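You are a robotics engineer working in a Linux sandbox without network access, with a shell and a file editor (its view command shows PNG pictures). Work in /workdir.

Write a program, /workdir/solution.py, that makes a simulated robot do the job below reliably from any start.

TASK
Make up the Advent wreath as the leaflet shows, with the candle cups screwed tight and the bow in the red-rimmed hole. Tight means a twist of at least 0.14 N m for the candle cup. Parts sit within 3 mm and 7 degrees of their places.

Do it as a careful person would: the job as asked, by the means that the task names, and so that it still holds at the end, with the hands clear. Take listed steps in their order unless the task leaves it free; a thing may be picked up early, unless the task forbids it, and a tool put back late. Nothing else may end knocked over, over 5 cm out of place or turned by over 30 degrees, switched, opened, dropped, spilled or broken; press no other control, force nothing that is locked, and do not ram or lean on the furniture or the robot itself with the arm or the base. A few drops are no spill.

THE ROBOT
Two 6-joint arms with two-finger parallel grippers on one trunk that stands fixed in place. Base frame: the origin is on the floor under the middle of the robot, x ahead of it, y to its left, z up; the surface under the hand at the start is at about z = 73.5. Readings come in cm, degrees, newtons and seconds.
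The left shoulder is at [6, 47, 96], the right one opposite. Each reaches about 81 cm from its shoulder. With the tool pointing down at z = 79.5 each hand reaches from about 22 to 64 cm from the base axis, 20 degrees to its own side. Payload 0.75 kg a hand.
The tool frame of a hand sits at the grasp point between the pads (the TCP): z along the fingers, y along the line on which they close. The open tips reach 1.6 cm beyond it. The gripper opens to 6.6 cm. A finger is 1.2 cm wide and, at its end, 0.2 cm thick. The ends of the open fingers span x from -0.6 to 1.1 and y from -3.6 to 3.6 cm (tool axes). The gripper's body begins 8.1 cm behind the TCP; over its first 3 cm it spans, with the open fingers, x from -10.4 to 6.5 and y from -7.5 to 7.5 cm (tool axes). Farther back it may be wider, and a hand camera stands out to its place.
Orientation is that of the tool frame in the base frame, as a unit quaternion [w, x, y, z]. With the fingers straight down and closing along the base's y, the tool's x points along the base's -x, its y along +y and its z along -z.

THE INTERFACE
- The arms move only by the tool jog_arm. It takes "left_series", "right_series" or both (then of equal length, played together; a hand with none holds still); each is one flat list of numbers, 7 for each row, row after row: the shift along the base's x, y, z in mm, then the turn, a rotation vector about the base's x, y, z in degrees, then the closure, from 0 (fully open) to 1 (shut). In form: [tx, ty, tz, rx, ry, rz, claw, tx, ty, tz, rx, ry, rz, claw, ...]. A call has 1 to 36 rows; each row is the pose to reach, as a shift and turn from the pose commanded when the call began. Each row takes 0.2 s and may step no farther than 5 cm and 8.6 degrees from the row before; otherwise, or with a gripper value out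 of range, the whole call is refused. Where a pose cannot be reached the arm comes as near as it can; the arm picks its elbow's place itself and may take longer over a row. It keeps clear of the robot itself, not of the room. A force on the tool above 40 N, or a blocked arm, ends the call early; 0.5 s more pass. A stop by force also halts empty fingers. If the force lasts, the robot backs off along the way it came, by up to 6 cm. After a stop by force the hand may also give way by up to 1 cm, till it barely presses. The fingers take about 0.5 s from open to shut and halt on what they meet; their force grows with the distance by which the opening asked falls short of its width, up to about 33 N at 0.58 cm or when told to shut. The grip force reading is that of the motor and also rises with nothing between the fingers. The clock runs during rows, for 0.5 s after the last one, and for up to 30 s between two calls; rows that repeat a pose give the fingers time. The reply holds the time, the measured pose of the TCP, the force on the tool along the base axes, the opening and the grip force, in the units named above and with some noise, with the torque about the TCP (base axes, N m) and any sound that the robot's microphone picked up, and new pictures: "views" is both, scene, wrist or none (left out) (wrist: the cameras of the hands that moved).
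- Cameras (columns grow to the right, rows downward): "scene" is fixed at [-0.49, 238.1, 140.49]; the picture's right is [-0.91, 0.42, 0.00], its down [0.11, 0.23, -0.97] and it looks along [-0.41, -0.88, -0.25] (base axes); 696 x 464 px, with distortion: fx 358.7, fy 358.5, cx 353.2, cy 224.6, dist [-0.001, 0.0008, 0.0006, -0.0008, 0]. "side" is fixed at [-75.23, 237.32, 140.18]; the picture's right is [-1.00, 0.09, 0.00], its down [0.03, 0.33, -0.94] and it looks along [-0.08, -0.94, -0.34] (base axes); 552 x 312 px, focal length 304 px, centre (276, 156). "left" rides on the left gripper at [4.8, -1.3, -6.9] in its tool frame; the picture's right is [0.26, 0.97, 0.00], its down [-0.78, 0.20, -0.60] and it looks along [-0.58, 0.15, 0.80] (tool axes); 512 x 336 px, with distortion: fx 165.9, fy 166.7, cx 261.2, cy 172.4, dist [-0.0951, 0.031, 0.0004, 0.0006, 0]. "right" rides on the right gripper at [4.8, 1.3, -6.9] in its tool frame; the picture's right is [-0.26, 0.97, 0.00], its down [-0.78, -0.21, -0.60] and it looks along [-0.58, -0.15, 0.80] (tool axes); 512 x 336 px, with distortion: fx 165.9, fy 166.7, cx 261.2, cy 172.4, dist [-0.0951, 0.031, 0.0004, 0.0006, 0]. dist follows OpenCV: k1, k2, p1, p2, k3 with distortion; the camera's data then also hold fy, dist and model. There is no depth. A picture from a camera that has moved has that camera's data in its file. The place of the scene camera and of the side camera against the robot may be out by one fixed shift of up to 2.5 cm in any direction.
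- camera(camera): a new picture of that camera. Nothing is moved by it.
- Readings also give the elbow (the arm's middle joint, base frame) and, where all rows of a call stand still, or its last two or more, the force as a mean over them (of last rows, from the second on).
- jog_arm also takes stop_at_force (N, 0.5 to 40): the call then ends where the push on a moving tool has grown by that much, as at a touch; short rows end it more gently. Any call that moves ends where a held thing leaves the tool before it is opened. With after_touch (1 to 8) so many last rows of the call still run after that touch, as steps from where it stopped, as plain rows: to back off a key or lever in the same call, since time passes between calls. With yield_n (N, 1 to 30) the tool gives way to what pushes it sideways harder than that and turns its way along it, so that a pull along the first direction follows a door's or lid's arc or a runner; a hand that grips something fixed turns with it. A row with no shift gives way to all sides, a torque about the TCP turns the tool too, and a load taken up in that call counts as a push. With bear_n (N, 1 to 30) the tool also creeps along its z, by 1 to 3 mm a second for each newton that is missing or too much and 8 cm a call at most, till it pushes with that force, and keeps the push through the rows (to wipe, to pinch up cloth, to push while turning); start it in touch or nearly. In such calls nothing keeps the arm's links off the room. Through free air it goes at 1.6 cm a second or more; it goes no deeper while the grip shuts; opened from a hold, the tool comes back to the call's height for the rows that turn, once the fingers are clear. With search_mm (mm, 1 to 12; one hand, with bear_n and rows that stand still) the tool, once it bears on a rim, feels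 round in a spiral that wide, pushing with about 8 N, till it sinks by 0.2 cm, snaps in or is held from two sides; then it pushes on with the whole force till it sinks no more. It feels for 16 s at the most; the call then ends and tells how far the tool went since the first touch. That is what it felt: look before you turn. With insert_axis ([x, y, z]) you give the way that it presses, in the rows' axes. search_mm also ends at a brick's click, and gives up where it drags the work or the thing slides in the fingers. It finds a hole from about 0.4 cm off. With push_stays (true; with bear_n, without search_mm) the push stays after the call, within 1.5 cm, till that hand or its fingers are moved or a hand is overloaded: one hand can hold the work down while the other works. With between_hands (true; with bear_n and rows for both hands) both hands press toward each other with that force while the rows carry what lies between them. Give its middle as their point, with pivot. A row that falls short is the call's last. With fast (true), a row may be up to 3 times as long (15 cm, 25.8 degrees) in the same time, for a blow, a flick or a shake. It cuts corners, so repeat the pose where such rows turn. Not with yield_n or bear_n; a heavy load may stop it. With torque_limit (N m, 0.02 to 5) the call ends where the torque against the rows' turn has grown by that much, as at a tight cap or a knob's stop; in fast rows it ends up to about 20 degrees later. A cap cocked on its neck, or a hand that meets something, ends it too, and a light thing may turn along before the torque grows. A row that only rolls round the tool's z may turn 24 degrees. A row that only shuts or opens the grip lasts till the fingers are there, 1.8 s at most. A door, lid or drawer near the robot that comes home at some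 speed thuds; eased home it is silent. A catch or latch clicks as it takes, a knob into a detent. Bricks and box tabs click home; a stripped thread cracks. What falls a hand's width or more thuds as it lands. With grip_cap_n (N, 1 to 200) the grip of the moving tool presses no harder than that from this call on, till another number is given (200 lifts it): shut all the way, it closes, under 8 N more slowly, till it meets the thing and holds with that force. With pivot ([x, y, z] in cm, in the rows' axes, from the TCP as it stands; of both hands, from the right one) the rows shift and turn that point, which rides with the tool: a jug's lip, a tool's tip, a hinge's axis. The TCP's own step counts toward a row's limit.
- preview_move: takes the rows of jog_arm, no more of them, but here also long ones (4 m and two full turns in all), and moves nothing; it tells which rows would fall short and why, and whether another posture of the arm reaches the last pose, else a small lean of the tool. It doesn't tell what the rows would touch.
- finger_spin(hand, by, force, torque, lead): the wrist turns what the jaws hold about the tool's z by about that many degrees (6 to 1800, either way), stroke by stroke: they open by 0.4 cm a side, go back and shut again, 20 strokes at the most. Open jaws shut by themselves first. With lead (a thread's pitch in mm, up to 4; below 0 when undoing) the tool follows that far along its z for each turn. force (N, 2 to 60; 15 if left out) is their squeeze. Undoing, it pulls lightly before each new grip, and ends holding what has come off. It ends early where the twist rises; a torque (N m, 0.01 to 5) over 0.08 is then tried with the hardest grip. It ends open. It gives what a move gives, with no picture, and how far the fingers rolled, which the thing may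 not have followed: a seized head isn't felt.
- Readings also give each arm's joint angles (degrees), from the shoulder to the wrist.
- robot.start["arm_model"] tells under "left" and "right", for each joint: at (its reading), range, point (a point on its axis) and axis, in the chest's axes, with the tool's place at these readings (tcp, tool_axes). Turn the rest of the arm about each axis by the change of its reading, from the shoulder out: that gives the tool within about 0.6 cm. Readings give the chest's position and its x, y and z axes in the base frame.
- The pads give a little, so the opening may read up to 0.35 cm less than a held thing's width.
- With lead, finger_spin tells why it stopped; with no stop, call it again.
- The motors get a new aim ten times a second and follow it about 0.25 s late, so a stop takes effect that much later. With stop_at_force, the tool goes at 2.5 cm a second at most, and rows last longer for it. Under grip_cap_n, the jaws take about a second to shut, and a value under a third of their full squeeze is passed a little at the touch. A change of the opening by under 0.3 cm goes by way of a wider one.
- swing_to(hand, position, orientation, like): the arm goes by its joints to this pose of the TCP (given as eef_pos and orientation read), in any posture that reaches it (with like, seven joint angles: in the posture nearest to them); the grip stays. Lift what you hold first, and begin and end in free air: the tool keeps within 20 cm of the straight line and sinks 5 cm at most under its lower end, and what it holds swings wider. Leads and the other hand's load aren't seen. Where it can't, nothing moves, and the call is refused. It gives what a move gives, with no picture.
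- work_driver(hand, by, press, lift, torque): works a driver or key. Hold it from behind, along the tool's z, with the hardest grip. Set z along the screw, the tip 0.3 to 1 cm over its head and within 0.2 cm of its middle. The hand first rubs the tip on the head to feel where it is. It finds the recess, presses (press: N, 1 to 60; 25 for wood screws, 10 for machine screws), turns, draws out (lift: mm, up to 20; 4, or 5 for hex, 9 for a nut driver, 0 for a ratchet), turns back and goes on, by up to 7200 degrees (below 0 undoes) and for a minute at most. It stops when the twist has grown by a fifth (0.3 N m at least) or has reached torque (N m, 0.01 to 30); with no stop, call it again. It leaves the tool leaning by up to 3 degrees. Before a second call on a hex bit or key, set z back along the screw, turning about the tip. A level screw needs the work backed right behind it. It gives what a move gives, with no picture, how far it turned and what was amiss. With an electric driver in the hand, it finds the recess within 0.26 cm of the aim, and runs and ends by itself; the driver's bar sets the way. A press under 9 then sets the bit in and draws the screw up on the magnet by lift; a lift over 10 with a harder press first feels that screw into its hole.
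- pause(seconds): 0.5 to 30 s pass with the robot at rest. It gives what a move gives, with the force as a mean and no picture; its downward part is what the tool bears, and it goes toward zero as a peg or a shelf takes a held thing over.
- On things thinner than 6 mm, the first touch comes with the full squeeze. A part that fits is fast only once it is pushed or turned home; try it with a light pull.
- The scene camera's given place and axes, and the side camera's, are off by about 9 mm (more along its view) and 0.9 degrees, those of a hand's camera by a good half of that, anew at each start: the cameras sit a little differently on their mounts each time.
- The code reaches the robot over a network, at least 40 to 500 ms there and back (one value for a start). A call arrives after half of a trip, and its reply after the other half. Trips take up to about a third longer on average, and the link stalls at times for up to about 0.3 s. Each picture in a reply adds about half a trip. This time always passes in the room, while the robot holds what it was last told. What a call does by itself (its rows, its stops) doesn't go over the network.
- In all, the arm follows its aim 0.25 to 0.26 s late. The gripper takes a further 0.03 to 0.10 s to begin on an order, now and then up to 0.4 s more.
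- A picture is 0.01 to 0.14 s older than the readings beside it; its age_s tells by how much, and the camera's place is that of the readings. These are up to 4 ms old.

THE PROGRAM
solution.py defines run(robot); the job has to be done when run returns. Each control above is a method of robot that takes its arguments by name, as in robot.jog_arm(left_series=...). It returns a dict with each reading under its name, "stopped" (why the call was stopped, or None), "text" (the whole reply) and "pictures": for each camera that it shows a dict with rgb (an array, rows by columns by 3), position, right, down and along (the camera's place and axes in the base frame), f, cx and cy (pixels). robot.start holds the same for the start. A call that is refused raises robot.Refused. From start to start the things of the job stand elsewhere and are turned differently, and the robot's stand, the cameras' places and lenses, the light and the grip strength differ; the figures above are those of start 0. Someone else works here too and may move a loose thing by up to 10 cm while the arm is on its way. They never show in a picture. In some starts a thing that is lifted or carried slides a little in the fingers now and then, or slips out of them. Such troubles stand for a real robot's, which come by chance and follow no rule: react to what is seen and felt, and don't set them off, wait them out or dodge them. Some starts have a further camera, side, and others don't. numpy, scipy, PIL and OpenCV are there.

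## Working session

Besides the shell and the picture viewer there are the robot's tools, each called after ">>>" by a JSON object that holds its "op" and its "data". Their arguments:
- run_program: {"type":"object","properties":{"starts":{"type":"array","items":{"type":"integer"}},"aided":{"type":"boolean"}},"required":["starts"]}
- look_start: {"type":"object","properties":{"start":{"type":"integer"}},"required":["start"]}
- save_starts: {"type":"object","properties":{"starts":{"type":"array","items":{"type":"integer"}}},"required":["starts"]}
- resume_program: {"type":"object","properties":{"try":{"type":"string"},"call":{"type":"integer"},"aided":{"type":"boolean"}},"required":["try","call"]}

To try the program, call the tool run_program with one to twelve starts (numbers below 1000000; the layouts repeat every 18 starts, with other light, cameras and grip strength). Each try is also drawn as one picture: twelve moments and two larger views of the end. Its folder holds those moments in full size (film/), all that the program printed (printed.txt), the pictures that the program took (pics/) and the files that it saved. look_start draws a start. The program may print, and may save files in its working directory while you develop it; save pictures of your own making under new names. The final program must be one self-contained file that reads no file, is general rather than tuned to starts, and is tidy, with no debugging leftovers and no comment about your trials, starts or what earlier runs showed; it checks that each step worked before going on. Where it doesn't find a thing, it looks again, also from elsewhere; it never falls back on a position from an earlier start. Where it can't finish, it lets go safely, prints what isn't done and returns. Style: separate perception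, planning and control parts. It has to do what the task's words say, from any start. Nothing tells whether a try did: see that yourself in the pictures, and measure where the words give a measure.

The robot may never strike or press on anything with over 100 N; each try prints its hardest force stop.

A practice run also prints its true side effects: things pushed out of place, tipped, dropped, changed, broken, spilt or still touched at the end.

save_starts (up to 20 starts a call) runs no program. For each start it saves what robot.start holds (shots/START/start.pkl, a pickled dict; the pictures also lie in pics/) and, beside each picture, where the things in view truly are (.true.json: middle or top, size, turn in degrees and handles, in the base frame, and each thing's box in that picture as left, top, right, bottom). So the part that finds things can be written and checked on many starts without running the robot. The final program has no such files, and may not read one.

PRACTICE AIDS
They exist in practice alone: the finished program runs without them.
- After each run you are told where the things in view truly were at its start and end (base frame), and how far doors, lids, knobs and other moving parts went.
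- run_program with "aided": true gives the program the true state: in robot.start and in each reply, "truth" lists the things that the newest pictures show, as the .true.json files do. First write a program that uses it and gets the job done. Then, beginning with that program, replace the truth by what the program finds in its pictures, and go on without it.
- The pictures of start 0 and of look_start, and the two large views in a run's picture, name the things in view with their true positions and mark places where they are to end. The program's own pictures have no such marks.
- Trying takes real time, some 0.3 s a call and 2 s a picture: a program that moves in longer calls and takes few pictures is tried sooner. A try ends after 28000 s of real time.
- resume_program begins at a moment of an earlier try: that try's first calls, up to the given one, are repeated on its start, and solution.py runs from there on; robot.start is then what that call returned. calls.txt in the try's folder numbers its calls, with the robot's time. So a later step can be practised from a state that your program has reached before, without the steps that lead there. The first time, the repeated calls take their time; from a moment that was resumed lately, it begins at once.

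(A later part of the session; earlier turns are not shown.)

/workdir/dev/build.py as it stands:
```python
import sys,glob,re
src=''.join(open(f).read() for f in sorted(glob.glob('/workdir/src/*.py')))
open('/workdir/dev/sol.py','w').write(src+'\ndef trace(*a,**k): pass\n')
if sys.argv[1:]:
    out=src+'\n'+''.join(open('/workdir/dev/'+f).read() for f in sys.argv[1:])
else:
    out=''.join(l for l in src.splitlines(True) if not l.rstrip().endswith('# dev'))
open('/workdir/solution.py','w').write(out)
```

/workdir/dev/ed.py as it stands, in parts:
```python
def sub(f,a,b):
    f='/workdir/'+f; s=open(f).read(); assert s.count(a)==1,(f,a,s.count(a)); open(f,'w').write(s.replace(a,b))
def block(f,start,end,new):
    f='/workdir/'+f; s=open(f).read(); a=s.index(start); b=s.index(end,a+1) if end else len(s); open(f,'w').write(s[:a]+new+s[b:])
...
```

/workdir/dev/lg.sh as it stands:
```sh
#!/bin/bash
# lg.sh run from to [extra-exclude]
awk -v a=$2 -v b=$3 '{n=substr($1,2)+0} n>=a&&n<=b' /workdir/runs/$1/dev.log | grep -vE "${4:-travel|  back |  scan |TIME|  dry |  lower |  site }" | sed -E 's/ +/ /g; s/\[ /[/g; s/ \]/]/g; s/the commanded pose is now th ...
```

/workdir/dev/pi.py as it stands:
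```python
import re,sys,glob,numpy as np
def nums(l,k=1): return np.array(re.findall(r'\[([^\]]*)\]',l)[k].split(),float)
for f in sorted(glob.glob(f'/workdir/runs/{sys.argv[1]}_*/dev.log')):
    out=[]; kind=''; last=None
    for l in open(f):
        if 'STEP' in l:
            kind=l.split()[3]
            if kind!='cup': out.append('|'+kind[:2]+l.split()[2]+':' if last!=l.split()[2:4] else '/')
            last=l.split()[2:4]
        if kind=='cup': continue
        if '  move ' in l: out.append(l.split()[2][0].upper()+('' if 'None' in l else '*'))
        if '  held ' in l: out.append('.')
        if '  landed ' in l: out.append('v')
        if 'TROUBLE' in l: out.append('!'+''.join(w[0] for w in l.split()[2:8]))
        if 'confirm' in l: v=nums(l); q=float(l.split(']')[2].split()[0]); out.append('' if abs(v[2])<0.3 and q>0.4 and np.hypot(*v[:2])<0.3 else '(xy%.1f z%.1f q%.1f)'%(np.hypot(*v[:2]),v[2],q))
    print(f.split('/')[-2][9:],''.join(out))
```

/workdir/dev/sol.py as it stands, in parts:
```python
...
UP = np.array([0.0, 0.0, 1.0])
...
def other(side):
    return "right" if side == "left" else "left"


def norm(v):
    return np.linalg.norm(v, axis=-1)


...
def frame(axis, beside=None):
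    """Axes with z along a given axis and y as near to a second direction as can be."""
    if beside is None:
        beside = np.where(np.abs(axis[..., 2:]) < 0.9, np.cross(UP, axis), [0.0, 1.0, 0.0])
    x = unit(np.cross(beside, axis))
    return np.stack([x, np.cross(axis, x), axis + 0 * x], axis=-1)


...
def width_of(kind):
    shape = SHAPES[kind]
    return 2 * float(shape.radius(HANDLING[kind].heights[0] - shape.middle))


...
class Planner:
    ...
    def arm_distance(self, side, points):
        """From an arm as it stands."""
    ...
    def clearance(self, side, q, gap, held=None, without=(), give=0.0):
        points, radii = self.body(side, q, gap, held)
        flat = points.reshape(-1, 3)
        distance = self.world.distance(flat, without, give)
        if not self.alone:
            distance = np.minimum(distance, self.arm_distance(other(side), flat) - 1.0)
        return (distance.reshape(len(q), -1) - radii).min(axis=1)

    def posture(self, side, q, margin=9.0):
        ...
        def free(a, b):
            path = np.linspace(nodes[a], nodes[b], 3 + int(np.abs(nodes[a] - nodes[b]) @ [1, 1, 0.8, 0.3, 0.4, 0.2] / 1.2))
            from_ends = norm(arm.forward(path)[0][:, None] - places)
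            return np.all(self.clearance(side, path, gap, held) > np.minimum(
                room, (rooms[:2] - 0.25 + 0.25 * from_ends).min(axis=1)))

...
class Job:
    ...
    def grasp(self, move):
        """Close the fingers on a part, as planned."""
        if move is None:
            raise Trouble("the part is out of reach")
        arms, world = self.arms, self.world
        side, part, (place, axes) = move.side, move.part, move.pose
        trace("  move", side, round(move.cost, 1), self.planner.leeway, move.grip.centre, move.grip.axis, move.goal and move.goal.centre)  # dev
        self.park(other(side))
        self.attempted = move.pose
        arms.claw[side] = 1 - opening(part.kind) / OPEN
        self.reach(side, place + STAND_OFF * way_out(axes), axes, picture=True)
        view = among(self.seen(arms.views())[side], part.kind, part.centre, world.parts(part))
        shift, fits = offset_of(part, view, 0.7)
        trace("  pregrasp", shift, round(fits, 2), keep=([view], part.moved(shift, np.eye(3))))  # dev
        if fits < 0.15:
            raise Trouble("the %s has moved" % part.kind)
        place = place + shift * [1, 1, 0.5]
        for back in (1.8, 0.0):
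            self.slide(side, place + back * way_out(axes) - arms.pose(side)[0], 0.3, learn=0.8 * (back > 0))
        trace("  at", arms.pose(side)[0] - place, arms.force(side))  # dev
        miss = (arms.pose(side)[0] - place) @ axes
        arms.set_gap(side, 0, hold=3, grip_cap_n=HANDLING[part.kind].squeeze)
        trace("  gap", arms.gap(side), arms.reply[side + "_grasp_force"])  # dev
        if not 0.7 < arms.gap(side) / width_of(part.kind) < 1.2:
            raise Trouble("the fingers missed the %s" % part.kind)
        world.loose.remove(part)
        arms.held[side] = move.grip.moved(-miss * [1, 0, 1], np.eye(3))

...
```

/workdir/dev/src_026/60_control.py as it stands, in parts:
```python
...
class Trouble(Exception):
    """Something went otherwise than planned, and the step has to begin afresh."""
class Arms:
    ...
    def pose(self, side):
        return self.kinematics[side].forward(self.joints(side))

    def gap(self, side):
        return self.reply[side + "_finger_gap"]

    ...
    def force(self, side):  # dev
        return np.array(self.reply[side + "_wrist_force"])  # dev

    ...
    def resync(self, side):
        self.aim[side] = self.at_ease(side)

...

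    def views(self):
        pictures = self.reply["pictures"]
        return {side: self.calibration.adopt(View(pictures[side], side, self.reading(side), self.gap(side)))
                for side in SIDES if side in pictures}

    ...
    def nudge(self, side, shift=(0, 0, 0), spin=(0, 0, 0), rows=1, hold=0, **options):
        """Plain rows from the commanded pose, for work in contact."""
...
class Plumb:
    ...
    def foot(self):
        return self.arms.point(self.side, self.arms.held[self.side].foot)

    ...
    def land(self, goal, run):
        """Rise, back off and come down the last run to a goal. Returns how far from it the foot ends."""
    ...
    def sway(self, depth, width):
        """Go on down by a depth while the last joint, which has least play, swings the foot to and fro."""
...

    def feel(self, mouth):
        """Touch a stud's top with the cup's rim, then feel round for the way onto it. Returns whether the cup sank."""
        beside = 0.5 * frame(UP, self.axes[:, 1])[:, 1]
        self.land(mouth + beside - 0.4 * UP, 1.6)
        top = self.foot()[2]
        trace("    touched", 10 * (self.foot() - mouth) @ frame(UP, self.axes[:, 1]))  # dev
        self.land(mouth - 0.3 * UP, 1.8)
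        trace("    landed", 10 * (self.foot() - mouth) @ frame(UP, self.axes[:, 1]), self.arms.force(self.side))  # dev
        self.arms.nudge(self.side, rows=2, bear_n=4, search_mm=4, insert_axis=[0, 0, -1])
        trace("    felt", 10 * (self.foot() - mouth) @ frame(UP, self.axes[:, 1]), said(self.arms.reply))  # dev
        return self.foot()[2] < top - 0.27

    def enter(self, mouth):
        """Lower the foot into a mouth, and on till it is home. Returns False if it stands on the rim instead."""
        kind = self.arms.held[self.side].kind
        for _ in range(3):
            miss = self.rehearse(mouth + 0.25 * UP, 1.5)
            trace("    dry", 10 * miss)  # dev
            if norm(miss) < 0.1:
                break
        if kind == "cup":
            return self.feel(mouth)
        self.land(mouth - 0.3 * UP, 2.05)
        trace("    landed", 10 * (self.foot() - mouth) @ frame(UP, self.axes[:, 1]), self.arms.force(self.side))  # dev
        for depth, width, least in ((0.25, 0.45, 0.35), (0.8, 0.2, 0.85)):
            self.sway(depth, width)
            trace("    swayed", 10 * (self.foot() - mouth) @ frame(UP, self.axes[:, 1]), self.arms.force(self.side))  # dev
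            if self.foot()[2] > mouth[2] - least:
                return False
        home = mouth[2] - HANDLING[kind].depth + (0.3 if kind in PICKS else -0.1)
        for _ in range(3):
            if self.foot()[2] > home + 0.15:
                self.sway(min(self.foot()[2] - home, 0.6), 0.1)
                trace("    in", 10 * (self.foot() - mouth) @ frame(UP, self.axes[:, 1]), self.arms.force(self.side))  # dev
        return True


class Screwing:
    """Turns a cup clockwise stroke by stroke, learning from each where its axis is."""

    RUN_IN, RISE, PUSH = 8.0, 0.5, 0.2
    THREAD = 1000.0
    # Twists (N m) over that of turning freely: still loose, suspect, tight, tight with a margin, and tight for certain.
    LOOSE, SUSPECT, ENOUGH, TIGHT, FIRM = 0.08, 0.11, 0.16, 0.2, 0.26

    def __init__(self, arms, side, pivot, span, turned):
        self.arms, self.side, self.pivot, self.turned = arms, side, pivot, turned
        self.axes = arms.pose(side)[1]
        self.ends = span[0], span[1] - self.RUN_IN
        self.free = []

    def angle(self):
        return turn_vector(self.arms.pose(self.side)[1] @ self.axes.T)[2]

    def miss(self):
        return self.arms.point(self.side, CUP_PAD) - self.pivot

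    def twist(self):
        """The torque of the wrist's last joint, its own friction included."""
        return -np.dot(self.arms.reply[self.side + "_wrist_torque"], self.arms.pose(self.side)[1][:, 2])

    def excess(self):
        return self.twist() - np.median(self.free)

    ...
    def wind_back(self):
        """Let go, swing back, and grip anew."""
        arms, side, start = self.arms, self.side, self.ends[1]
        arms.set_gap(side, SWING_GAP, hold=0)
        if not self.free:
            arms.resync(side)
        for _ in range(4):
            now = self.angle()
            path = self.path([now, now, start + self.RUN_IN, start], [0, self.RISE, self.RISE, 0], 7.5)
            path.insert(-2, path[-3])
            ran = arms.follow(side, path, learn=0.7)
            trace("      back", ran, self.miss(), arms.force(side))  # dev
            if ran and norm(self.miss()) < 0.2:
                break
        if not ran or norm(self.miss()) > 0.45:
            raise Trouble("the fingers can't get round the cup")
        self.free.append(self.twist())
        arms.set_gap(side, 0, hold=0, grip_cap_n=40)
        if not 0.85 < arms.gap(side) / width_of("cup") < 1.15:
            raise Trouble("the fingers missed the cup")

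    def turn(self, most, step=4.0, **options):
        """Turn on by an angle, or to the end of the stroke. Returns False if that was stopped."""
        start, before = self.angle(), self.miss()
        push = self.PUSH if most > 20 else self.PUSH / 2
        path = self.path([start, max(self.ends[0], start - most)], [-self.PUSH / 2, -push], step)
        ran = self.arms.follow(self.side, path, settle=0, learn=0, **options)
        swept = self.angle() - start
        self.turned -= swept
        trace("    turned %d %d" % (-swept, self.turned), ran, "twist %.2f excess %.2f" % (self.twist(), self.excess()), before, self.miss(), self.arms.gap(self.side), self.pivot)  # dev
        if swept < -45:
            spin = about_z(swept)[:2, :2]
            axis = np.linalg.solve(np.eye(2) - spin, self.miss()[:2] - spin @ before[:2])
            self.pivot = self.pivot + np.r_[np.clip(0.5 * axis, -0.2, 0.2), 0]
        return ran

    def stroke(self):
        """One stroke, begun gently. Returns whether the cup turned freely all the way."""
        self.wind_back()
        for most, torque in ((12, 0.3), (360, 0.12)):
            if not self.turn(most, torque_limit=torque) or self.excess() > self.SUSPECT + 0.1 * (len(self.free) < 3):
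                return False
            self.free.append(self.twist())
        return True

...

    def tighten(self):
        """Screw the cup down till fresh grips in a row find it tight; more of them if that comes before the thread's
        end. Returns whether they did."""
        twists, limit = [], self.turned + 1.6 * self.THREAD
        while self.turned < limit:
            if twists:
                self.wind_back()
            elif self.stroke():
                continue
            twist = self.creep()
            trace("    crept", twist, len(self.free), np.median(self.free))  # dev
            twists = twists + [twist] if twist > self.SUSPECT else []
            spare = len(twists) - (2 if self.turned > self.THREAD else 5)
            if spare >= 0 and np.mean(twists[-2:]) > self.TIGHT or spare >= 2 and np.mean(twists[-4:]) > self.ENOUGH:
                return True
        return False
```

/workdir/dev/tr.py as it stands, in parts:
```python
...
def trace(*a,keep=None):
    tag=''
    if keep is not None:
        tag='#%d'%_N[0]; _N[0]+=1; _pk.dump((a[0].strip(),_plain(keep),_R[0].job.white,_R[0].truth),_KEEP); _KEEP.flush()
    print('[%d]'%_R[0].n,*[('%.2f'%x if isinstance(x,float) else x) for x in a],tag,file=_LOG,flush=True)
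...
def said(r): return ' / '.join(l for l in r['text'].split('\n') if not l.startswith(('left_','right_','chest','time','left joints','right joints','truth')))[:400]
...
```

```bash
cd /workdir; X="travel|TIME|lower|scan|rival|dry|site|recheck|turned|back"; for a in "34 552 572" "38 632 655" "39 636 720" "46 958 990" "36 905 945"; do set -- $a; echo "== $1"; W=150 bash dev/lg.sh 026_start$1 $2 $3 "$X" ; done; grep -h "   at " runs/026_*/dev.log | python3 -c "
import sys,re,numpy as np
a=np.array([re.findall(r'\[([^\]]*)\]',l)[1].split() for l in sys.stdin],float); n=np.linalg.norm(a,axis=1); print(len(n),np.sort(n)[-12:].round(2))"
```

```text
== 34
[554] STEP 0 bow 
[556] inspect bow [40.79 -10.66 76.85] [0.26 -0.06 -0.13] 48 0.65 #41
[556] move right 1.00 0.15 [0.09 0. 0.37] [-0.62 0. -0.79] None 
[557] pregrasp [-0.09 0.03 0.02] 0.50 #42
[559] at [-0. -0.03 -0.02] [-5. -7.2 4.2] 
[560] gap 5.23 33.20 
[566] held foot [-0.21 0.99 0.13] tilt 7.20 q 0.37 offset [0.01 0.13 -0.14] #44
[569] held foot [-0.33 0.73 -0.05] tilt 10.30 q 0.36 offset [-0.06 0.37 -0.22] #46
[569] TROUBLE the bow can't be put in as it is held 
== 38
[632] held foot [-0.06 0.08 0.06] tilt 0.40 q 0.77 offset [-0.22 0.1 -0.13] #65
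[634] landed [-0.32 -0.9 -3.32] [-4.2 2.7 4.2] 
[635] swayed [1.75 0.3 -3.01] [-3.6 1.8 2.4] 
[637] held foot [-0.03 0.08 0.03] tilt 1.20 q 0.73 offset [-0.18 0.08 -0.11] #67
[639] landed [0.11 -0.49 -3.29] [-5.1 3.4 4.7] 
[640] swayed [2.55 0.43 -3.25] [-0.7 1.2 2.8] 
[642] held foot [-0.11 0.32 0.05] tilt 7.10 q 0.71 offset [-0.2 0.11 -0.13] #69
[645] held foot [-0.03 0.01 -0.04] tilt 1.10 q 0.75 offset [-0.27 0.09 -0.19] #71
[647] landed [-0.47 -0.01 -2.49] [-4.8 2.7 6.] 
[648] swayed [2.41 0.88 -2.25] [-4. 2.2 5.1] 
[650] held foot [-0.04 0.14 0.01] tilt 5.20 q 0.79 offset [-0.28 0.09 -0.19] #73
[650] TROUBLE the cone can't be put in as it is held 
[654] in hand [-0.07 0.03 0.2] 1.52 0.84 #74
== 39
[641] held foot [-0.18 0.01 0.18] tilt 1.10 q 0.84 offset [-0. 0.04 0.08] #74
[643] landed [-1.11 1.97 -2.08] [-6.3 -10.5 5.3] 
[644] swayed [2.33 1.82 -2.48] [-1.7 -2.8 2.9] 
[646] held foot [-0.4 0.01 0.08] tilt 7.20 q 0.86 offset [0.01 0.03 0.06] #76
[649] held foot [-0.02 0.01 0.01] tilt 1.40 q 0.80 offset [-0.01 0.05 0.08] #78
[653] landed [0.82 0.11 -2.53] [-4.6 -6.6 3.5] 
[654] swayed [2.66 1.16 -2.99] [-1.1 -1.8 2.6] 
[656] held foot [-0.45 -0.04 0.04] tilt 5.90 q 0.79 offset [0. 0.05 0.04] #80
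[656] TROUBLE the gold can't be put in as it is held 
[660] in hand [-0.13 -0.07 0.2] 0.29 0.77 #81
[672] STEP 7 gold 
[675] inspect gold [40.74 0.56 75.83] [0.09 -0.11 -0.19] 71 0.77 #82
[675] move right 7.80 0.15 [0.15 0. 0.9] [-0.87 0. -0.5] None 
[677] pregrasp [-0.04 -0.01 -0.01] 0.73 #83
[679] at [-0. 0.07 -0.1] [-7.4 -10.2 2.5] 
[680] gap 3.05 19.50 
[686] held foot [-0.19 0.07 0.03] tilt 0.30 q 0.83 offset [0.02 0.02 0.07] #85
[690] landed [-1.02 0.55 -2.56] [-6.4 -8.8 4.6] 
[691] swayed [2.14 0.57 -3.] [-2.8 -4.5 2.7] 
[693] held foot [-0.23 -0.03 0.02] tilt 2.60 q 0.85 offset [0.01 0.02 0.07] #87
[697] landed [0.9 0.11 -2.34] [-5.3 -8.8 4.2] 
[698] swayed [2.89 1.11 -3.06] [-1.1 -1.3 4.1] 
[700] held foot [-0.55 -0.01 0.1] tilt 12.90 q 0.85 offset [-0.01 0.04 0.08] #89
[703] held foot [-0.01 0.01 0.06] tilt 0.30 q 0.78 offset [-0.02 0.03 0.07] #91
[705] landed [-0.2 0.08 -2.31] [-5.3 -9. 5.8] 
[706] swayed [0.98 0.61 -2.8] [-4.5 -5.8 5.2] 
[708] held foot [-0.3 -0. 0.03] tilt 2.80 q 0.79 offset [-0.01 0.06 0.06] #93
[712] landed [-0.39 0.33 -2.34] [-6.2 -8.6 5.3] 
[713] swayed [1.88 -0.31 -2.44] [-2.1 -3.7 4.2] 
[715] held foot [-0.26 0. 0.1] tilt 7.60 q 0.77 offset [0. 0.04 0.07] #95
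[715] TROUBLE the gold can't be put in as it is held 
[719] in hand [-0.09 -0.02 0.06] 4.50 0.72 #96
== 46
[958] confirm [-0.04 0.01 -0.05] 0.54 ([46.8, 13.0, 78.4], -142.0, 0) None #67
[958] STEP 2 cone 
[964] inspect cone [42.61 -32.73 76.34] [0.42 0.16 -0.2] 116 0.70 #68
[964] move right 13.40 0.40 [0.2 0. 0.9] [-1. 0. -0.] [42.99 -0.95 76.] 
[965] pregrasp [-0.04 -0.27 -0.09] 0.74 #69
[967] at [0.17 -0.1 0.36] [-4.8 -1.2 7.3] 
[968] gap 2.86 20.80 
[970] in hand [-0.07 -0.08 0.69] 15.09 0.66 #70
[970] TROUBLE no way to put the cone down 
[972] in hand [0.12 0.03 -0.46] 1.17 0.51 #71
[984] STEP 2 cone 
[987] inspect cone [43.31 1.77 76.16] [0.24 -0.9 0.15] 120 0.70 #72
[987] move right 6.80 0.15 [0.1 0. 0.89] [0.97 0. 0.26] [42.99 -0.95 76.] 
[989] pregrasp [0.06 0.04 0.03] 0.60 #73
== 36
[908] inspect pink [53.28 21.08 81.13] [-0.03 -0.07 0.13] 0 0.82 #116
[908] move left 0.70 0.15 [-0.42 0. -0.82] [-0.57 0. -0.82] None 
[910] pregrasp [0.17 -0.12 0.06] 0.70 #117
[912] at [-0.14 -0.02 -0.05] [2.7 -1.2 2.7] 
[913] gap 1.93 17.70 
[916] TROUBLE the pink slipped out 
[924] search [33.3 -12.92 88.46] 5 Counter() #118
[924] STEP 12 pink 
[929] inspect pink [33.22 -7.45 77.7] [0.09 0.01 -0.08] 69 0.58 #119
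[929] move right 6.30 0.15 [-0.72 0. 0.4] [-0.87 0. -0.5] [43.8 -4.83 80.98] 
[931] pregrasp [-0.05 -0.07 0.01] 0.68 #120
[933] at [-0. -0.07 -0.23] [-2.9 -3.6 3.] 
[934] gap 2.00 17.90 
[936] in hand [-0.26 0.01 -0.16] 4.92 0.58 #121
294 [0.31 0.33 0.4  0.41 0.45 0.49 0.5  0.59 0.8  0.82 1.2  4.64]
```

```bash
cd /workdir; cat dev/pj.py; python3 dev/pj.py 026 | cut -c1-220 | tail -40; python3 dev/pi.py 026 | cut -c1-260
```

```text
import re,sys,glob,numpy as np
def nums(l,k=1): return np.array(re.findall(r'\[([^\]]*)\]',l)[k].split(),float)
A=(0,0,0.9,-0.9,0,1.7,-1.7); R=[]
for f in sorted(sum((glob.glob(f'runs/{r}_*/dev.log') for r in sys.argv[1:]),[])):
    L=open(f).read().split('\n'); kind=''; out=[]
    for i,l in enumerate(L):
        if 'STEP' in l: kind=l.split()[3]; site=l.split()[2]; n=0
        if '  move ' in l: side=l.split()[2][0]; lean=np.degrees(np.arctan2(-nums(l,2)[0],-nums(l,2)[2]))
        if '  held ' in l: tilt=float(l.split('tilt')[1].split()[0])
        if '  landed ' in l and kind!='cup':
            p=nums(l); nx=L[i+1:i+3]; ok=all('swayed' in x for x in nx) and nums(nx[1])[2]<-8.5
            R.append((kind,n,p[0]+A[n%7],p[1],p[2],ok,side,lean,tilt)); out.append(('\n  %s%s%s:'%(kind[:2],site,side) if n==0 else '')+' %s%.1f'%('+' if ok else '.',p[0]+A[n%7])); n+=1
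    print(f[5:16],''.join(out).replace('\n',' '))
for kinds in (('bow',),('cone',),('gold','red'),('purple','pink')):
    r=[x for x in R if x[0] in kinds]; print(kinds,'first',np.mean([x[5] for x in r if x[1]==0]).round(2),'all',np.mean([x[5] for x in r]).round(2),len(r))
    for a,b in ((-9,-0.75),(-0.75,-0.25),(-0.25,0.25),(0.25,0.75),(0.75,1.25),(1.25,9)):
        s=[x[5] for x in r if a<=x[2]<b]; print('   x',a,b,sum(s),'/',len(s),end=';')
    print()
026_start29    bo0r: +0.1   co9r: +0.3   co11r: +-0.1   co4r: .1.2 .1.2 .1.3 .-0.4 +0.8   co2l: +-0.0   go7r: +-0.3   go6l: +-0.4   re10r: +-0.1   re3r: +0.8   pu8l: +0.2   pu5l: +-0.0   pi12l: +-0.0   pu1l: +-0.1
026_start31    bo0l: +0.2   co9r: +1.4   co11r: +-0.2   co4r: .0.9 .1.1 .1.4 .-0.9 +0.1   co2l: +0.2   go7r: +1.2   go6r: +-0.2   re10r: +0.2   re3r: +-0.5   pu8l: +-1.0   pu5l: +0.3   pi12l: +0.3   pu1l: +0.2
026_start32    bo0r: +-0.2   co9r: +0.1   co11r: +0.2   co4l: +-0.2   co2l: +-0.1   go7r: +0.6   go6l: .-0.3 .0.6 +0.8   re10r: +1.0   re3r: +-0.1   pu8l: +-0.1   pu5l: +-0.3   pi12l: +0.2   pu1l: +-0.1
026_start33    bo0r: +1.1   co9r: +-1.2   co11r: +-0.2   co4r: .0.4 +0.1   co2l: +-0.8   go7r: +0.5   go6r: +0.2   re10r: +0.8   re3l: +0.0   pu8l: +-0.8   pu5l: +-0.2   pi12l: +0.5   pu1l: +0.2
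026_start34    bo0r: +-0.6   co9r: +-0.2   co11r: +-0.2   co4l: +0.6   co2l: +0.3   go7r: +0.0   go6r: .0.8 .0.2 +1.8   re10r: +0.3   re3r: +0.2   pu8r: .1.2   pu5l: +0.2   pi12l: +-0.1   pu1l: +-0.3
026_start35    bo0r: +0.4   co9r: +-0.1   co11r: +0.2   co4l: +-0.1   co2l: +-0.1   go7r: .-0.3 +0.1   go6l: +-0.6   re10r: +0.4   re3l: +-0.3   pu8l: +0.4   pu5l: +0.5   pi12l: +0.7   pu1l: +-0.4
026_start36    bo0r: +-0.1   co9r: .1.1 .0.1 +0.7   co11r: +-0.1   co4r: +0.0   co2l: +-0.2   go7r: +-0.6   go6r: +-0.1   re10r: +0.8   re3l: +-0.5   pu8r: +-0.0   pu5l: +0.2   pi12r: +-0.2   pu1l: +-0.4
026_start38    bo0r: +0.7   co9r: +0.5   co11r: +-0.2   co4l: .-0.3 .0.1 .0.4   co4l: +1.0   co2l: +0.8   go7r: +0.4   go6l: +0.1   re10r: +0.7   re3l: +0.4   pu8l: +0.5   pu5l: +0.3   pi12l: +0.0   pu1l: +1.1
026_start39    bo0r: +0.2   co9r: +0.5   co11r: .0.6 +-0.1   co4l: +-0.1   co2l: +-0.2   go7r: .-1.1 .0.8   go7r: .-1.0 .0.9 .0.7 .-1.3   go7l: +-0.1   go6l: .0.7 .0.3 .1.4 +-0.4   re10r: +0.9   re3r: +-0.9   pu8l: +0.1 
026_start43    bo0r: +-0.9   co9r: +1.8   co11r: +0.6   co4l: +0.6   co2l: +0.3   go7r: +0.2   go6r: +-0.0   re10r: +-0.1   re3l: +-0.1   pu8l: .1.9 +0.1   pu5l: +0.1   pi12l: +-0.4   pu1l: .1.4 +0.1
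026_start45    bo0r: +0.9   co9r: .2.7 .0.5 +0.8   co11r: +1.0   co4r: +0.1   co2l: +-0.5   go7r: +-0.6   go6r: +0.4   re10r: +-0.1   re3r: +1.1   pu8l: +0.3   pu5l: +-0.8   pi12l: +0.6   pu1l: +-0.4
026_start46    bo0r: +-0.2   co9r: +0.1   co11r: .1.4 +-0.6   co4l: +0.2   co2l: +-0.1   go7r: +-0.4   go6l: .2.2 .0.6 .2.1 +-0.8   re10r: +1.0   re3l: +0.4   pu8l: +-0.7   pu5l: +-0.0   pi12l: +0.7   pu1l: +-0.2
('bow',) first 1.0 all 1.0 12
   x -9 -0.75 1 / 1;   x -0.75 -0.25 1 / 1;   x -0.25 0.25 6 / 6;   x 0.25 0.75 2 / 2;   x 0.75 1.25 2 / 2;   x 1.25 9 0 / 0;
('cone',) first 0.84 all 0.73 66
   x -9 -0.75 2 / 3;   x -0.75 -0.25 2 / 4;   x -0.25 0.25 28 / 30;   x 0.25 0.75 9 / 13;   x 0.75 1.25 5 / 10;   x 1.25 9 2 / 6;
('gold', 'red') first 0.86 all 0.74 65
   x -9 -0.75 2 / 5;   x -0.75 -0.25 10 / 12;   x -0.25 0.25 17 / 18;   x 0.25 0.75 9 / 14;   x 0.75 1.25 9 / 12;   x 1.25 9 1 / 4;
('purple', 'pink') first 0.94 all 0.94 50
   x -9 -0.75 3 / 3;   x -0.75 -0.25 8 / 8;   x -0.25 0.25 22 / 22;   x 0.25 0.75 13 / 13;   x 0.75 1.25 1 / 2;   x 1.25 9 0 / 2;
29 |bo0:R.v|co9:R.v|co11:R.v|co4:R.v.v.v..v.v|co2:R*/L.v|go7:R.v|go6:R!tfmtg/R*/L..v|re10:R.v|re3:R.v|pu8:L.v|pu5:L.v|pi12:L.v|pu1:!nwtmtl/L.v
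31 |bo0:R*/L..v|co9:R.v|co11:R.v|co4:R.v.v.v..v.v|co2:R*/L.v|go7:R.v|go6:R.v|re10:R.v|re3:R..v|pu8:L.v|pu5:L.v|pi12:L.v|pu1:L.v
32 |bo0:R.v|co9:R*/R*/R.v|co11:R*/R.v|co4:R*/L.v|co2:R*/L.v|go7:R..v|go6:R*/L.v..v..v|re10:R..v|re3:R.v|pu8:L.v|pu5:L.v|pi12:L.v|pu1:!nwtmtl/L.v
33 |bo0:R..v|co9:R.v|co11:R...v|co4:R.v.v|co2:R*/L.v|go7:R..v|go6:R.v|re10:R.v|re3:R*/L..v|pu8:L.v|pu5:L.v|pi12:L..v(xy0.4 z0.2 q0.8)|pu1:L.v
34 |bo0:R*/R..!tbcbpi/R...v|co9:R..v(xy0.4 z-0.1 q0.5)|co11:R.v|co4:R*/L.v|co2:R*/L..v(xy0.4 z0.1 q0.5)|go7:R..v(xy0.2 z-0.3 q0.6)|go6:R.v.v..v(xy0.2 z-0.3 q0.8)|re10:R..v|re3:R.v|pu8:L*/R..v|pu5:L.v|pi12:L.v|pu1:L..v
35 |bo0:R..v|co9:R..v|co11:R*/R..v|co4:R*/L.v|co2:R*/L..v|go7:R.v.v|go6:R*/L.v|re10:R.v|re3:!trhm/R*/L..v|pu8:L.v|pu5:L.v|pi12:L.v|pu1:L.v
36 |bo0:R..v|co9:R.v.v..v|co11:R.v|co4:R..v|co2:R*/L.v|go7:R.v(xy0.2 z-0.3 q0.7)|go6:R..v|re10:R..v|re3:R*/L..v|pu8:L*/R..v|pu5:L.v|pi12:L!tpso/R*/R.v|pu1:L.v
38 |bo0:R..v|co9:R..v|co11:R*/R.v|co4:R*/L.v.v..v.!tccbpi/L..v|co2:R*!sir5(h/R*/L.v(xy0.6 z-0.3 q0.7)/|go7:R.v|go6:R*/L.v|re10:R.v|re3:R*/L.v|pu8:L.v|pu5:L..v|pi12:L.v|pu1:L.v|pu5:
39 |bo0:R..v|co9:R..v|co11:R..v.v|co4:R*/L..v|co2:R*/L.v|go7:R.v..v.!tgcbpi/R.v.v..v.v.!tgcbpi/L*/L..v|go6:R*/L..v.v..v..v|re10:R.v|re3:R..v|pu8:L..v|pu5:L.v|pi12:L.v|pu1:L.v
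43 |bo0:R..v|co9:R!sir9(h/R.v|co11:R.v|co4:R*/L.v(xy0.3 z-0.2 q0.5)|co2:R*/L.v|go7:R..v|go6:R..v|re10:R..v|re3:R*/L.v|pu8:L.v.v|pu5:L.v|pi12:L.v|pu1:L..v..v(xy0.1 z0.4 q0.9)|go7:
45 |bo0:R.v(xy0.3 z0.3 q0.8)|co9:R.v..v..v(xy0.3 z-0.2 q0.4)|co11:R*/R.v|co4:R*/R..v|co2:L.v(xy0.3 z0.3 q0.5)|go7:R..v(xy0.4 z-0.0 q0.8)|go6:R..v|re10:R..v|re3:R..v|pu8:L.v|pu5:L.v|pi12:L.v|pu1:L.v
46 |bo0:R.v|co9:R.v|co11:R..v..v|co4:R*/L.v|co2:R*!nwtptc/R*/L..v|go7:!tghm/R.v(xy0.3 z-0.0 q0.8)|go6:R*/L.v.v..v..v|re10:R.v|re3:R*/L.v|pu8:L.v|pu5:L.v(xy0.5 z0.3 q0.9)/|pi12:L.v|pu1:L.v(xy0.1 z0.3 q0.9)
```

```bash
cd /workdir/dev; export OMP_NUM_THREADS=1; python3 - <<'E'
from ed import *
block(C,'    def feel(self, mouth):','    def enter(self, mouth):','''    def feel(self, mouth):
        """Touch a stud's top with the cup's rim, then press the cup onto the stud or else feel round for the way onto
        it. Returns whether the cup sank."""
        self.land(mouth + 0.5 * frame(UP, self.axes[:, 1])[:, 1] - 0.4 * UP, 1.6)
        on_top = self.foot()[2] - 0.27
        trace("    touched", 10 * (self.foot() - mouth) @ frame(UP, self.axes[:, 1]))  # dev
        self.land(mouth - 0.3 * UP, 1.8)
        trace("    landed", 10 * (self.foot() - mouth) @ frame(UP, self.axes[:, 1]), self.arms.force(self.side))  # dev
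        self.sway(0.3, 0.2)
        trace("    pressed", 10 * (self.foot() - mouth) @ frame(UP, self.axes[:, 1]), self.arms.force(self.side))  # dev
        if self.foot()[2] > on_top:
            self.arms.nudge(self.side, rows=2, bear_n=4, search_mm=4, insert_axis=[0, 0, -1])
            trace("    felt", 10 * (self.foot() - mouth) @ frame(UP, self.axes[:, 1]), said(self.arms.reply))  # dev
        if self.foot()[2] > on_top:
            self.arms.come_free(self.side)
            return False
        return True

''')
sub(C,'''    def views(self):
        pictures''','''    def come_free(self, side):
        """Rise from a press that may have shifted the commanded pose, and take that up again in free air."""
        self.nudge(side, 1.8 * UP, rows=4, hold=1)
        self.resync(side)

    def views(self):
        pictures''')
sub(C,'''        if not self.free:
            arms.resync(side)
''','''        if not self.free:
            arms.come_free(side)
''')
sub(C,'''    # Twists (N m) over that of turning freely: still loose, suspect, tight, tight with a margin, and tight for certain.
    LOOSE, SUSPECT, ENOUGH, TIGHT, FIRM = 0.08, 0.11, 0.16, 0.2, 0.26
''','''    # Twists (N m) over that of turning freely: suspect, tight, tight with a margin, and tight for certain.
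    SUSPECT, ENOUGH, TIGHT, FIRM = 0.12, 0.17, 0.2, 0.26
''')
sub(C,'''        if swept < -45:
''','''        if self.arms.gap(self.side) < 0.8 * width_of("cup"):
            raise Trouble("the fingers slid off the cup")
        if swept < -45:
''')
block(C,'    def stroke(self):','    def tighten(self):','''    def spent(self):
        """Whether the hand is at the end of its stroke, or has rolled away round the cup."""
        return self.angle() < self.ends[0] + 4 or norm(self.miss()[:2]) > 0.4

    def stroke(self):
        """One stroke, in short turns at its start and near the thread's end. Returns whether the cup turned freely."""
        self.wind_back()
        most, torque = 12, 0.3
        while self.turn(most, torque_limit=torque) and self.excess() < self.SUSPECT + 0.1 * (len(self.free) < 3):
            if self.turned < self.THREAD:
                self.free.append(self.twist())
            if self.spent():
                return True
            most, torque = max(self.THREAD + 40 - self.turned, 12), 0.12 if self.turned < self.THREAD else 0.3
        return False

    def creep(self):
        """Turn in small steps. Returns the greatest twist that two in a row bore, for it rises and falls as the pads
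        slide over a tight cup's facets."""
        twists, peak = [], 0.0
        while len(twists) < 10 and peak < self.FIRM:
            if self.spent():
                self.wind_back()
            self.turn(4, 2)
            twists.append(self.excess())
            peak = max(peak, sum(twists[-2:]) / 2)
        return peak

''')
sub(L,'''        if not self.alone:
            distance = np.minimum(distance, self.arm_distance(other(side), flat) - 1.0)
''','''        if not self.alone:
            for sinking in (0, 4) if self.arms.held[other(side)] is not None else (0,):
                distance = np.minimum(distance, self.arm_distance(other(side), flat + sinking * UP) - 1.0)
''')
sub(T,'''        miss = (arms.pose(side)[0] - place) @ axes
''','''        miss = (arms.pose(side)[0] - place) @ axes
        if norm(miss) > 1.0:
            raise Trouble("the fingers can't get at the %s" % part.kind)
''')
E
sed -n '/def tighten/,$p' ../src/60_control.py; python3 build.py tr.py; timeout 560 python3 dry.py 12 024_start12 2>&1 | tail -5; grep -E "TROUBLE|CRASH|Error" /tmp/w/dry_start12/dev.log | head -5; awk '{n=substr($1,2)+0} n>=36&&n<=112' /tmp/w/dry_start12/dev.log | cut -c1-100 | grep -v back
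```

```text
    def tighten(self):
        """Screw the cup down till fresh grips in a row find it tight; more of them if that comes before the thread's
        end. Returns whether they did."""
        twists, limit = [], self.turned + 1.6 * self.THREAD
        while self.turned < limit:
            if twists:
                self.wind_back()
            elif self.stroke():
                continue
            twist = self.creep()
            trace("    crept", twist, len(self.free), np.median(self.free))  # dev
            twists = twists + [twist] if twist > self.SUSPECT else []
            spare = len(twists) - (2 if self.turned > self.THREAD else 5)
            if spare >= 0 and np.mean(twists[-2:]) > self.TIGHT or spare >= 2 and np.mean(twists[-4:]) > self.ENOUGH:
                return True
        return False
The wreath is made up.
sim time 2046
/tmp/w/dry_start12/dev.log
[36]     travel right 1 [45. 56. 45.  0. 61. -0.] [ 0.  0.  0. -0.  0.  0.] 
[38]     travel left 2 [ 68.  51.  74. -68.  53. -43.] [-0. -0.  0. -0. -0.  0.] 
[40]     site [0. 0. 0.] [0. 0. 0.] [0.9 0.9] [41.48  5.12 77.48] 0.25 #5
[40]     held foot [0. 0. 0.] tilt 0.00 q 1.00 offset [0. 0. 0.] #6
[41]     dry [-0.  0.  0.] 
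[42]     touched [-0.  5. -4.] 
[43]     landed [-0.  0. -3.] [0. 0. 3.] 
[44]     pressed [-0.  0. -6.] [0. 0. 3.] 
[45]     felt [ -0.    0.  -10.5]  
[47]     travel left 2 [ 27. -21. 118.   0.  83.  27.] [-0. -0.  0. -0. -0. -0.] 
[47]     span (np.int64(-65), np.float64(57.0)) lean 18.00 [ 0.    0.   -0.55] [44.76 52.54 57.46  0
[52]     turned 11 11 True twist 0.12 excess -0.00 [-0.03 -0.03 -0.14] [-0.01 -0.01 -0.14] 2.64 [50.
[53]     turned 110 122 True twist 0.12 excess -0.00 [-0.01 -0.01 -0.14] [-0.01 -0.01 -0.24] 2.64 [5
[57]     turned 11 134 True twist 0.12 excess -0.00 [-0.01 -0.01 -0.04] [-0.   -0.   -0.11] 2.64 [50
[58]     turned 110 244 True twist 0.12 excess -0.00 [-0.   -0.   -0.11] [-0.   -0.   -0.21] 2.64 [5
[62]     turned 11 256 True twist 0.12 excess -0.00 [-0.   -0.   -0.01] [-0.  -0.  -0.1] 2.64 [50.  
[63]     turned 110 366 True twist 0.12 excess -0.00 [-0.  -0.  -0.1] [-0.  -0.  -0.2] 2.64 [50.   -
[67]     turned 11 378 True twist 0.12 excess -0.00 [-0. -0. -0.] [-0.  -0.  -0.1] 2.64 [50.   -3.34
[68]     turned 110 488 True twist 0.12 excess -0.00 [-0.  -0.  -0.1] [-0.  -0.  -0.2] 2.64 [50.   -
[72]     turned 11 500 True twist 0.12 excess -0.00 [-0. -0. -0.] [-0.  -0.  -0.1] 2.64 [50.   -3.34
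[73]     turned 110 610 True twist 0.12 excess -0.00 [-0.  -0.  -0.1] [-0.  -0.  -0.2] 2.64 [50.   -
[77]     turned 11 622 True twist 0.12 excess -0.00 [-0. -0. -0.] [-0.  -0.  -0.1] 2.64 [50.   -3.34
[78]     turned 110 732 True twist 0.12 excess -0.00 [-0.  -0.  -0.1] [-0.  -0.  -0.2] 2.64 [50.   -
[82]     turned 11 744 True twist 0.12 excess -0.00 [-0. -0. -0.] [-0.  -0.  -0.1] 2.64 [50.   -3.34
[83]     turned 110 854 True twist 0.12 excess -0.00 [-0.  -0.  -0.1] [-0.  -0.  -0.2] 2.64 [50.   -
[87]     turned 11 866 True twist 0.12 excess -0.00 [-0. -0. -0.] [-0.  -0.  -0.1] 2.64 [50.   -3.34
[88]     turned 110 976 True twist 0.12 excess -0.00 [-0.  -0.  -0.1] [-0.  -0.  -0.2] 2.64 [50.   -
[92]     turned 11 988 True twist 0.12 excess -0.00 [-0. -0. -0.] [-0.  -0.  -0.1] 2.64 [50.   -3.34
[93]     turned 51 1039 True twist 0.12 excess -0.00 [-0.  -0.  -0.1] [-0.  -0.  -0.2] 2.64 [50.   -
[94]     turned 11 1051 True twist 0.12 excess -0.00 [-0.  -0.  -0.2] [-0.  -0.  -0.1] 2.64 [50.   -
[95]     turned 11 1063 True twist 0.12 excess -0.00 [-0.  -0.  -0.1] [-0.  -0.  -0.1] 2.64 [50.   -
[96]     turned 11 1075 True twist 0.12 excess -0.00 [-0.  -0.  -0.1] [-0.  -0.  -0.1] 2.64 [50.   -
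[97]     turned 11 1087 True twist 0.20 excess 0.08 [-0.  -0.  -0.1] [-0.  -0.  -0.1] 2.64 [50.   -3
[98]     turned 10 1098 True twist 0.29 excess 0.17 [-0.  -0.  -0.1] [-0.  -0.  -0.1] 2.64 [50.   -3
[102]     turned 3 1102 True twist 0.29 excess 0.17 [-0. -0. -0.] [-0.  -0.  -0.1] 2.64 [50.   -3.34
[103]     turned 3 1106 True twist 0.29 excess 0.17 [-0.  -0.  -0.1] [-0.  -0.  -0.1] 2.64 [50.   -3
[104]     turned 3 1110 True twist 0.29 excess 0.17 [-0.  -0.  -0.1] [-0.  -0.  -0.1] 2.64 [50.   -3
[105]     turned 3 1114 True twist 0.29 excess 0.17 [-0.  -0.  -0.1] [-0.  -0.  -0.1] 2.64 [50.   -3
[106]     turned 3 1118 True twist 0.29 excess 0.17 [-0.  -0.  -0.1] [-0.  -0.  -0.1] 2.64 [50.   -3
[107]     turned 3 1122 True twist 0.29 excess 0.17 [-0.  -0.  -0.1] [-0.  -0.  -0.1] 2.64 [50.   -3
[108]     turned 3 1126 True twist 0.29 excess 0.17 [-0.  -0.  -0.1] [-0.  -0.  -0.1] 2.64 [50.   -3
[109]     turned 3 1130 True twist 0.29 excess 0.17 [-0.  -0.  -0.1] [-0.  -0.  -0.1] 2.64 [50.   -3
[110]     turned 3 1134 True twist 0.29 excess 0.17 [-0.  -0.  -0.1] [-0.  -0.  -0.1] 2.64 [50.   -3
[111]     turned 3 1138 True twist 0.29 excess 0.17 [-0.  -0.  -0.1] [-0.  -0.  -0.1] 2.64 [50.   -3
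[111]     crept 0.17 27 0.12 
```

```bash
cd /workdir; ls; ls dev | head -80; wc -l src/*.py solution.py; cat dev/build.py; cat dev/tr.py
```

```text
dev
pics
runs
shots
solution.py
src
start0
view
build.py
c1.py
c2.py
c3.py
c4.py
c5.py
ca1.py
ca2.py
cache.py
cal1.py
cal2.py
cal3.py
cal4.py
cal5.py
calls.py
cn.py
cr.py
cs.py
cu.py
dry.py
e1.py
e2.py
e3.py
e4.py
e5.py
e6.py
e7.py
e8.py
e9.py
ed.py
ed1.py
fake.py
fr.py
hc.py
hc2.py
hc3.py
hf.py
hf2.py
ib.py
ib2.py
kin.py
kp.py
lg.sh
lib0.py
lst.py
mont.py
pi.py
pj.py
pk.py
pl.py
pl2.py
pl3.py
plan0.py
rec.py
rep.py
rg.py
sb.py
sb2.py
sb3.py
sc.py
sh1.py
sh2.py
sheet.py
sol.py
src_025
src_026
t1.py
t2.py
t5.py
tr.py
tw.py
v1.py
v10.py
v11.py
v12.py
v13.py
v2.py
v3.py
v4.py
v5.py
   239 src/10_geometry.py
   174 src/20_shapes.py
   234 src/30_calibration.py
   398 src/40_perception.py
   124 src/45_world.py
   357 src/50_planning.py
   412 src/60_control.py
   591 src/70_task.py
  2582 solution.py
  5111 total
import sys,glob,re
src=''.join(open(f).read() for f in sorted(glob.glob('/workdir/src/*.py')))
open('/workdir/dev/sol.py','w').write(src+'\ndef trace(*a,**k): pass\n')
if sys.argv[1:]:
    out=src+'\n'+''.join(open('/workdir/dev/'+f).read() for f in sys.argv[1:])
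else:
    out=''.join(l for l in src.splitlines(True) if not l.rstrip().endswith('# dev'))
open('/workdir/solution.py','w').write(out)

import os as _os, pickle as _pk, traceback as _tb, time as _time
np.set_printoptions(precision=2,suppress=True,linewidth=220)
_LOG=open('dev.log','w'); _KEEP=open('keep.pkl','wb'); _R=[None]; _N=[0]
def _plain(x):
    if isinstance(x,View):
        d={k:v for k,v in x.__dict__.items() if k not in('maps','rgb','clear')}; d['png']=cv2.imencode('.png',x.rgb)[1]; d['clearpng']=cv2.imencode('.png',x.clear)[1]; return ('View',d)
    if isinstance(x,Part): return ('Part',(x.kind,x.centre,x.axis,x.quality))
    if isinstance(x,World): return ('World',{k:_plain(v) for k,v in x.__dict__.items() if k!='cells'})
    if isinstance(x,(list,tuple)): return [_plain(v) for v in x]
    return x
def trace(*a,keep=None):
    tag=''
    if keep is not None:
        tag='#%d'%_N[0]; _N[0]+=1; _pk.dump((a[0].strip(),_plain(keep),_R[0].job.white,_R[0].truth),_KEEP); _KEEP.flush()
    print('[%d]'%_R[0].n,*[('%.2f'%x if isinstance(x,float) else x) for x in a],tag,file=_LOG,flush=True)
class Rec:
    def __init__(s,robot):
        s._r=robot; s.start=robot.start; s.Refused=robot.Refused; s.n=0; s.truth=None; s.pics=0; s.log=open('calls.pkl','wb')
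    def __getattr__(s,n):
        f=getattr(s._r,n)
        def g(**kw):
            s.n+=1; t0=_time.time(); r=f(**kw); r['wall']=_time.time()-t0; s.pics+=len(r.get('pictures') or ())
            if r.get('pictures') and r.get('truth'): s.truth=r['truth']
            _pk.dump((s.n,n,kw,{k:v for k,v in r.items() if k not in('pictures','truth')}),s.log)
            if r.get('stopped') or 'sound' in r['text'] or 'short' in r['text']: trace('      !!',said(r))
            return r
        return g
def true_of(name,near):
    T=_R[0].truth or []; T=T['things'] if isinstance(T,dict) else T
    name={'red':'red b','purple':'purple c'}.get(name,name); t=[x for x in T if name in x['name']]
    if not t: return None
    x=min(t,key=lambda x:norm(np.array(x['centre'])-near)); return x['centre'],x['yaw'],x['tilt']
START=int(_os.getcwd().split('start')[-1]) if 'start' in _os.getcwd() else -1
def said(r): return ' / '.join(l for l in r['text'].split('\n') if not l.startswith(('left_','right_','chest','time','left joints','right joints','truth')))[:400]
def exp(job): job.make_up()
class Enough(BaseException): pass
_adv=Job.advance; _T0=_time.time(); LIMIT=5400; _BAD=[0]
def _advance(job,site,kind):
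    if _time.time()-_T0>LIMIT or _BAD[0]>=18: raise Enough
    trace('TIME',round(_time.time()-_T0),round(job.arms.reply['time']),'cpu',round(_time.process_time()))
    try: return _adv(job,site,kind)
    except job.troubles: _BAD[0]+=1; raise
    except Exception: _BAD[0]+=6; trace('CRASH',_tb.format_exc()); raise Trouble('crash')
Job.advance=_advance
def run(robot):
    _R[0]=robot=Rec(robot); t0=_time.time()
    try:
        robot.job=job=Job(robot); exp(job)
    except Enough: print('enough')
    except Exception: trace(_tb.format_exc()); print(_tb.format_exc()[-200:])
    trace('END calls',robot.n,'pics',robot.pics,'wall',round(_time.time()-t0),'cpu',round(_time.process_time())); robot.log.close()
```

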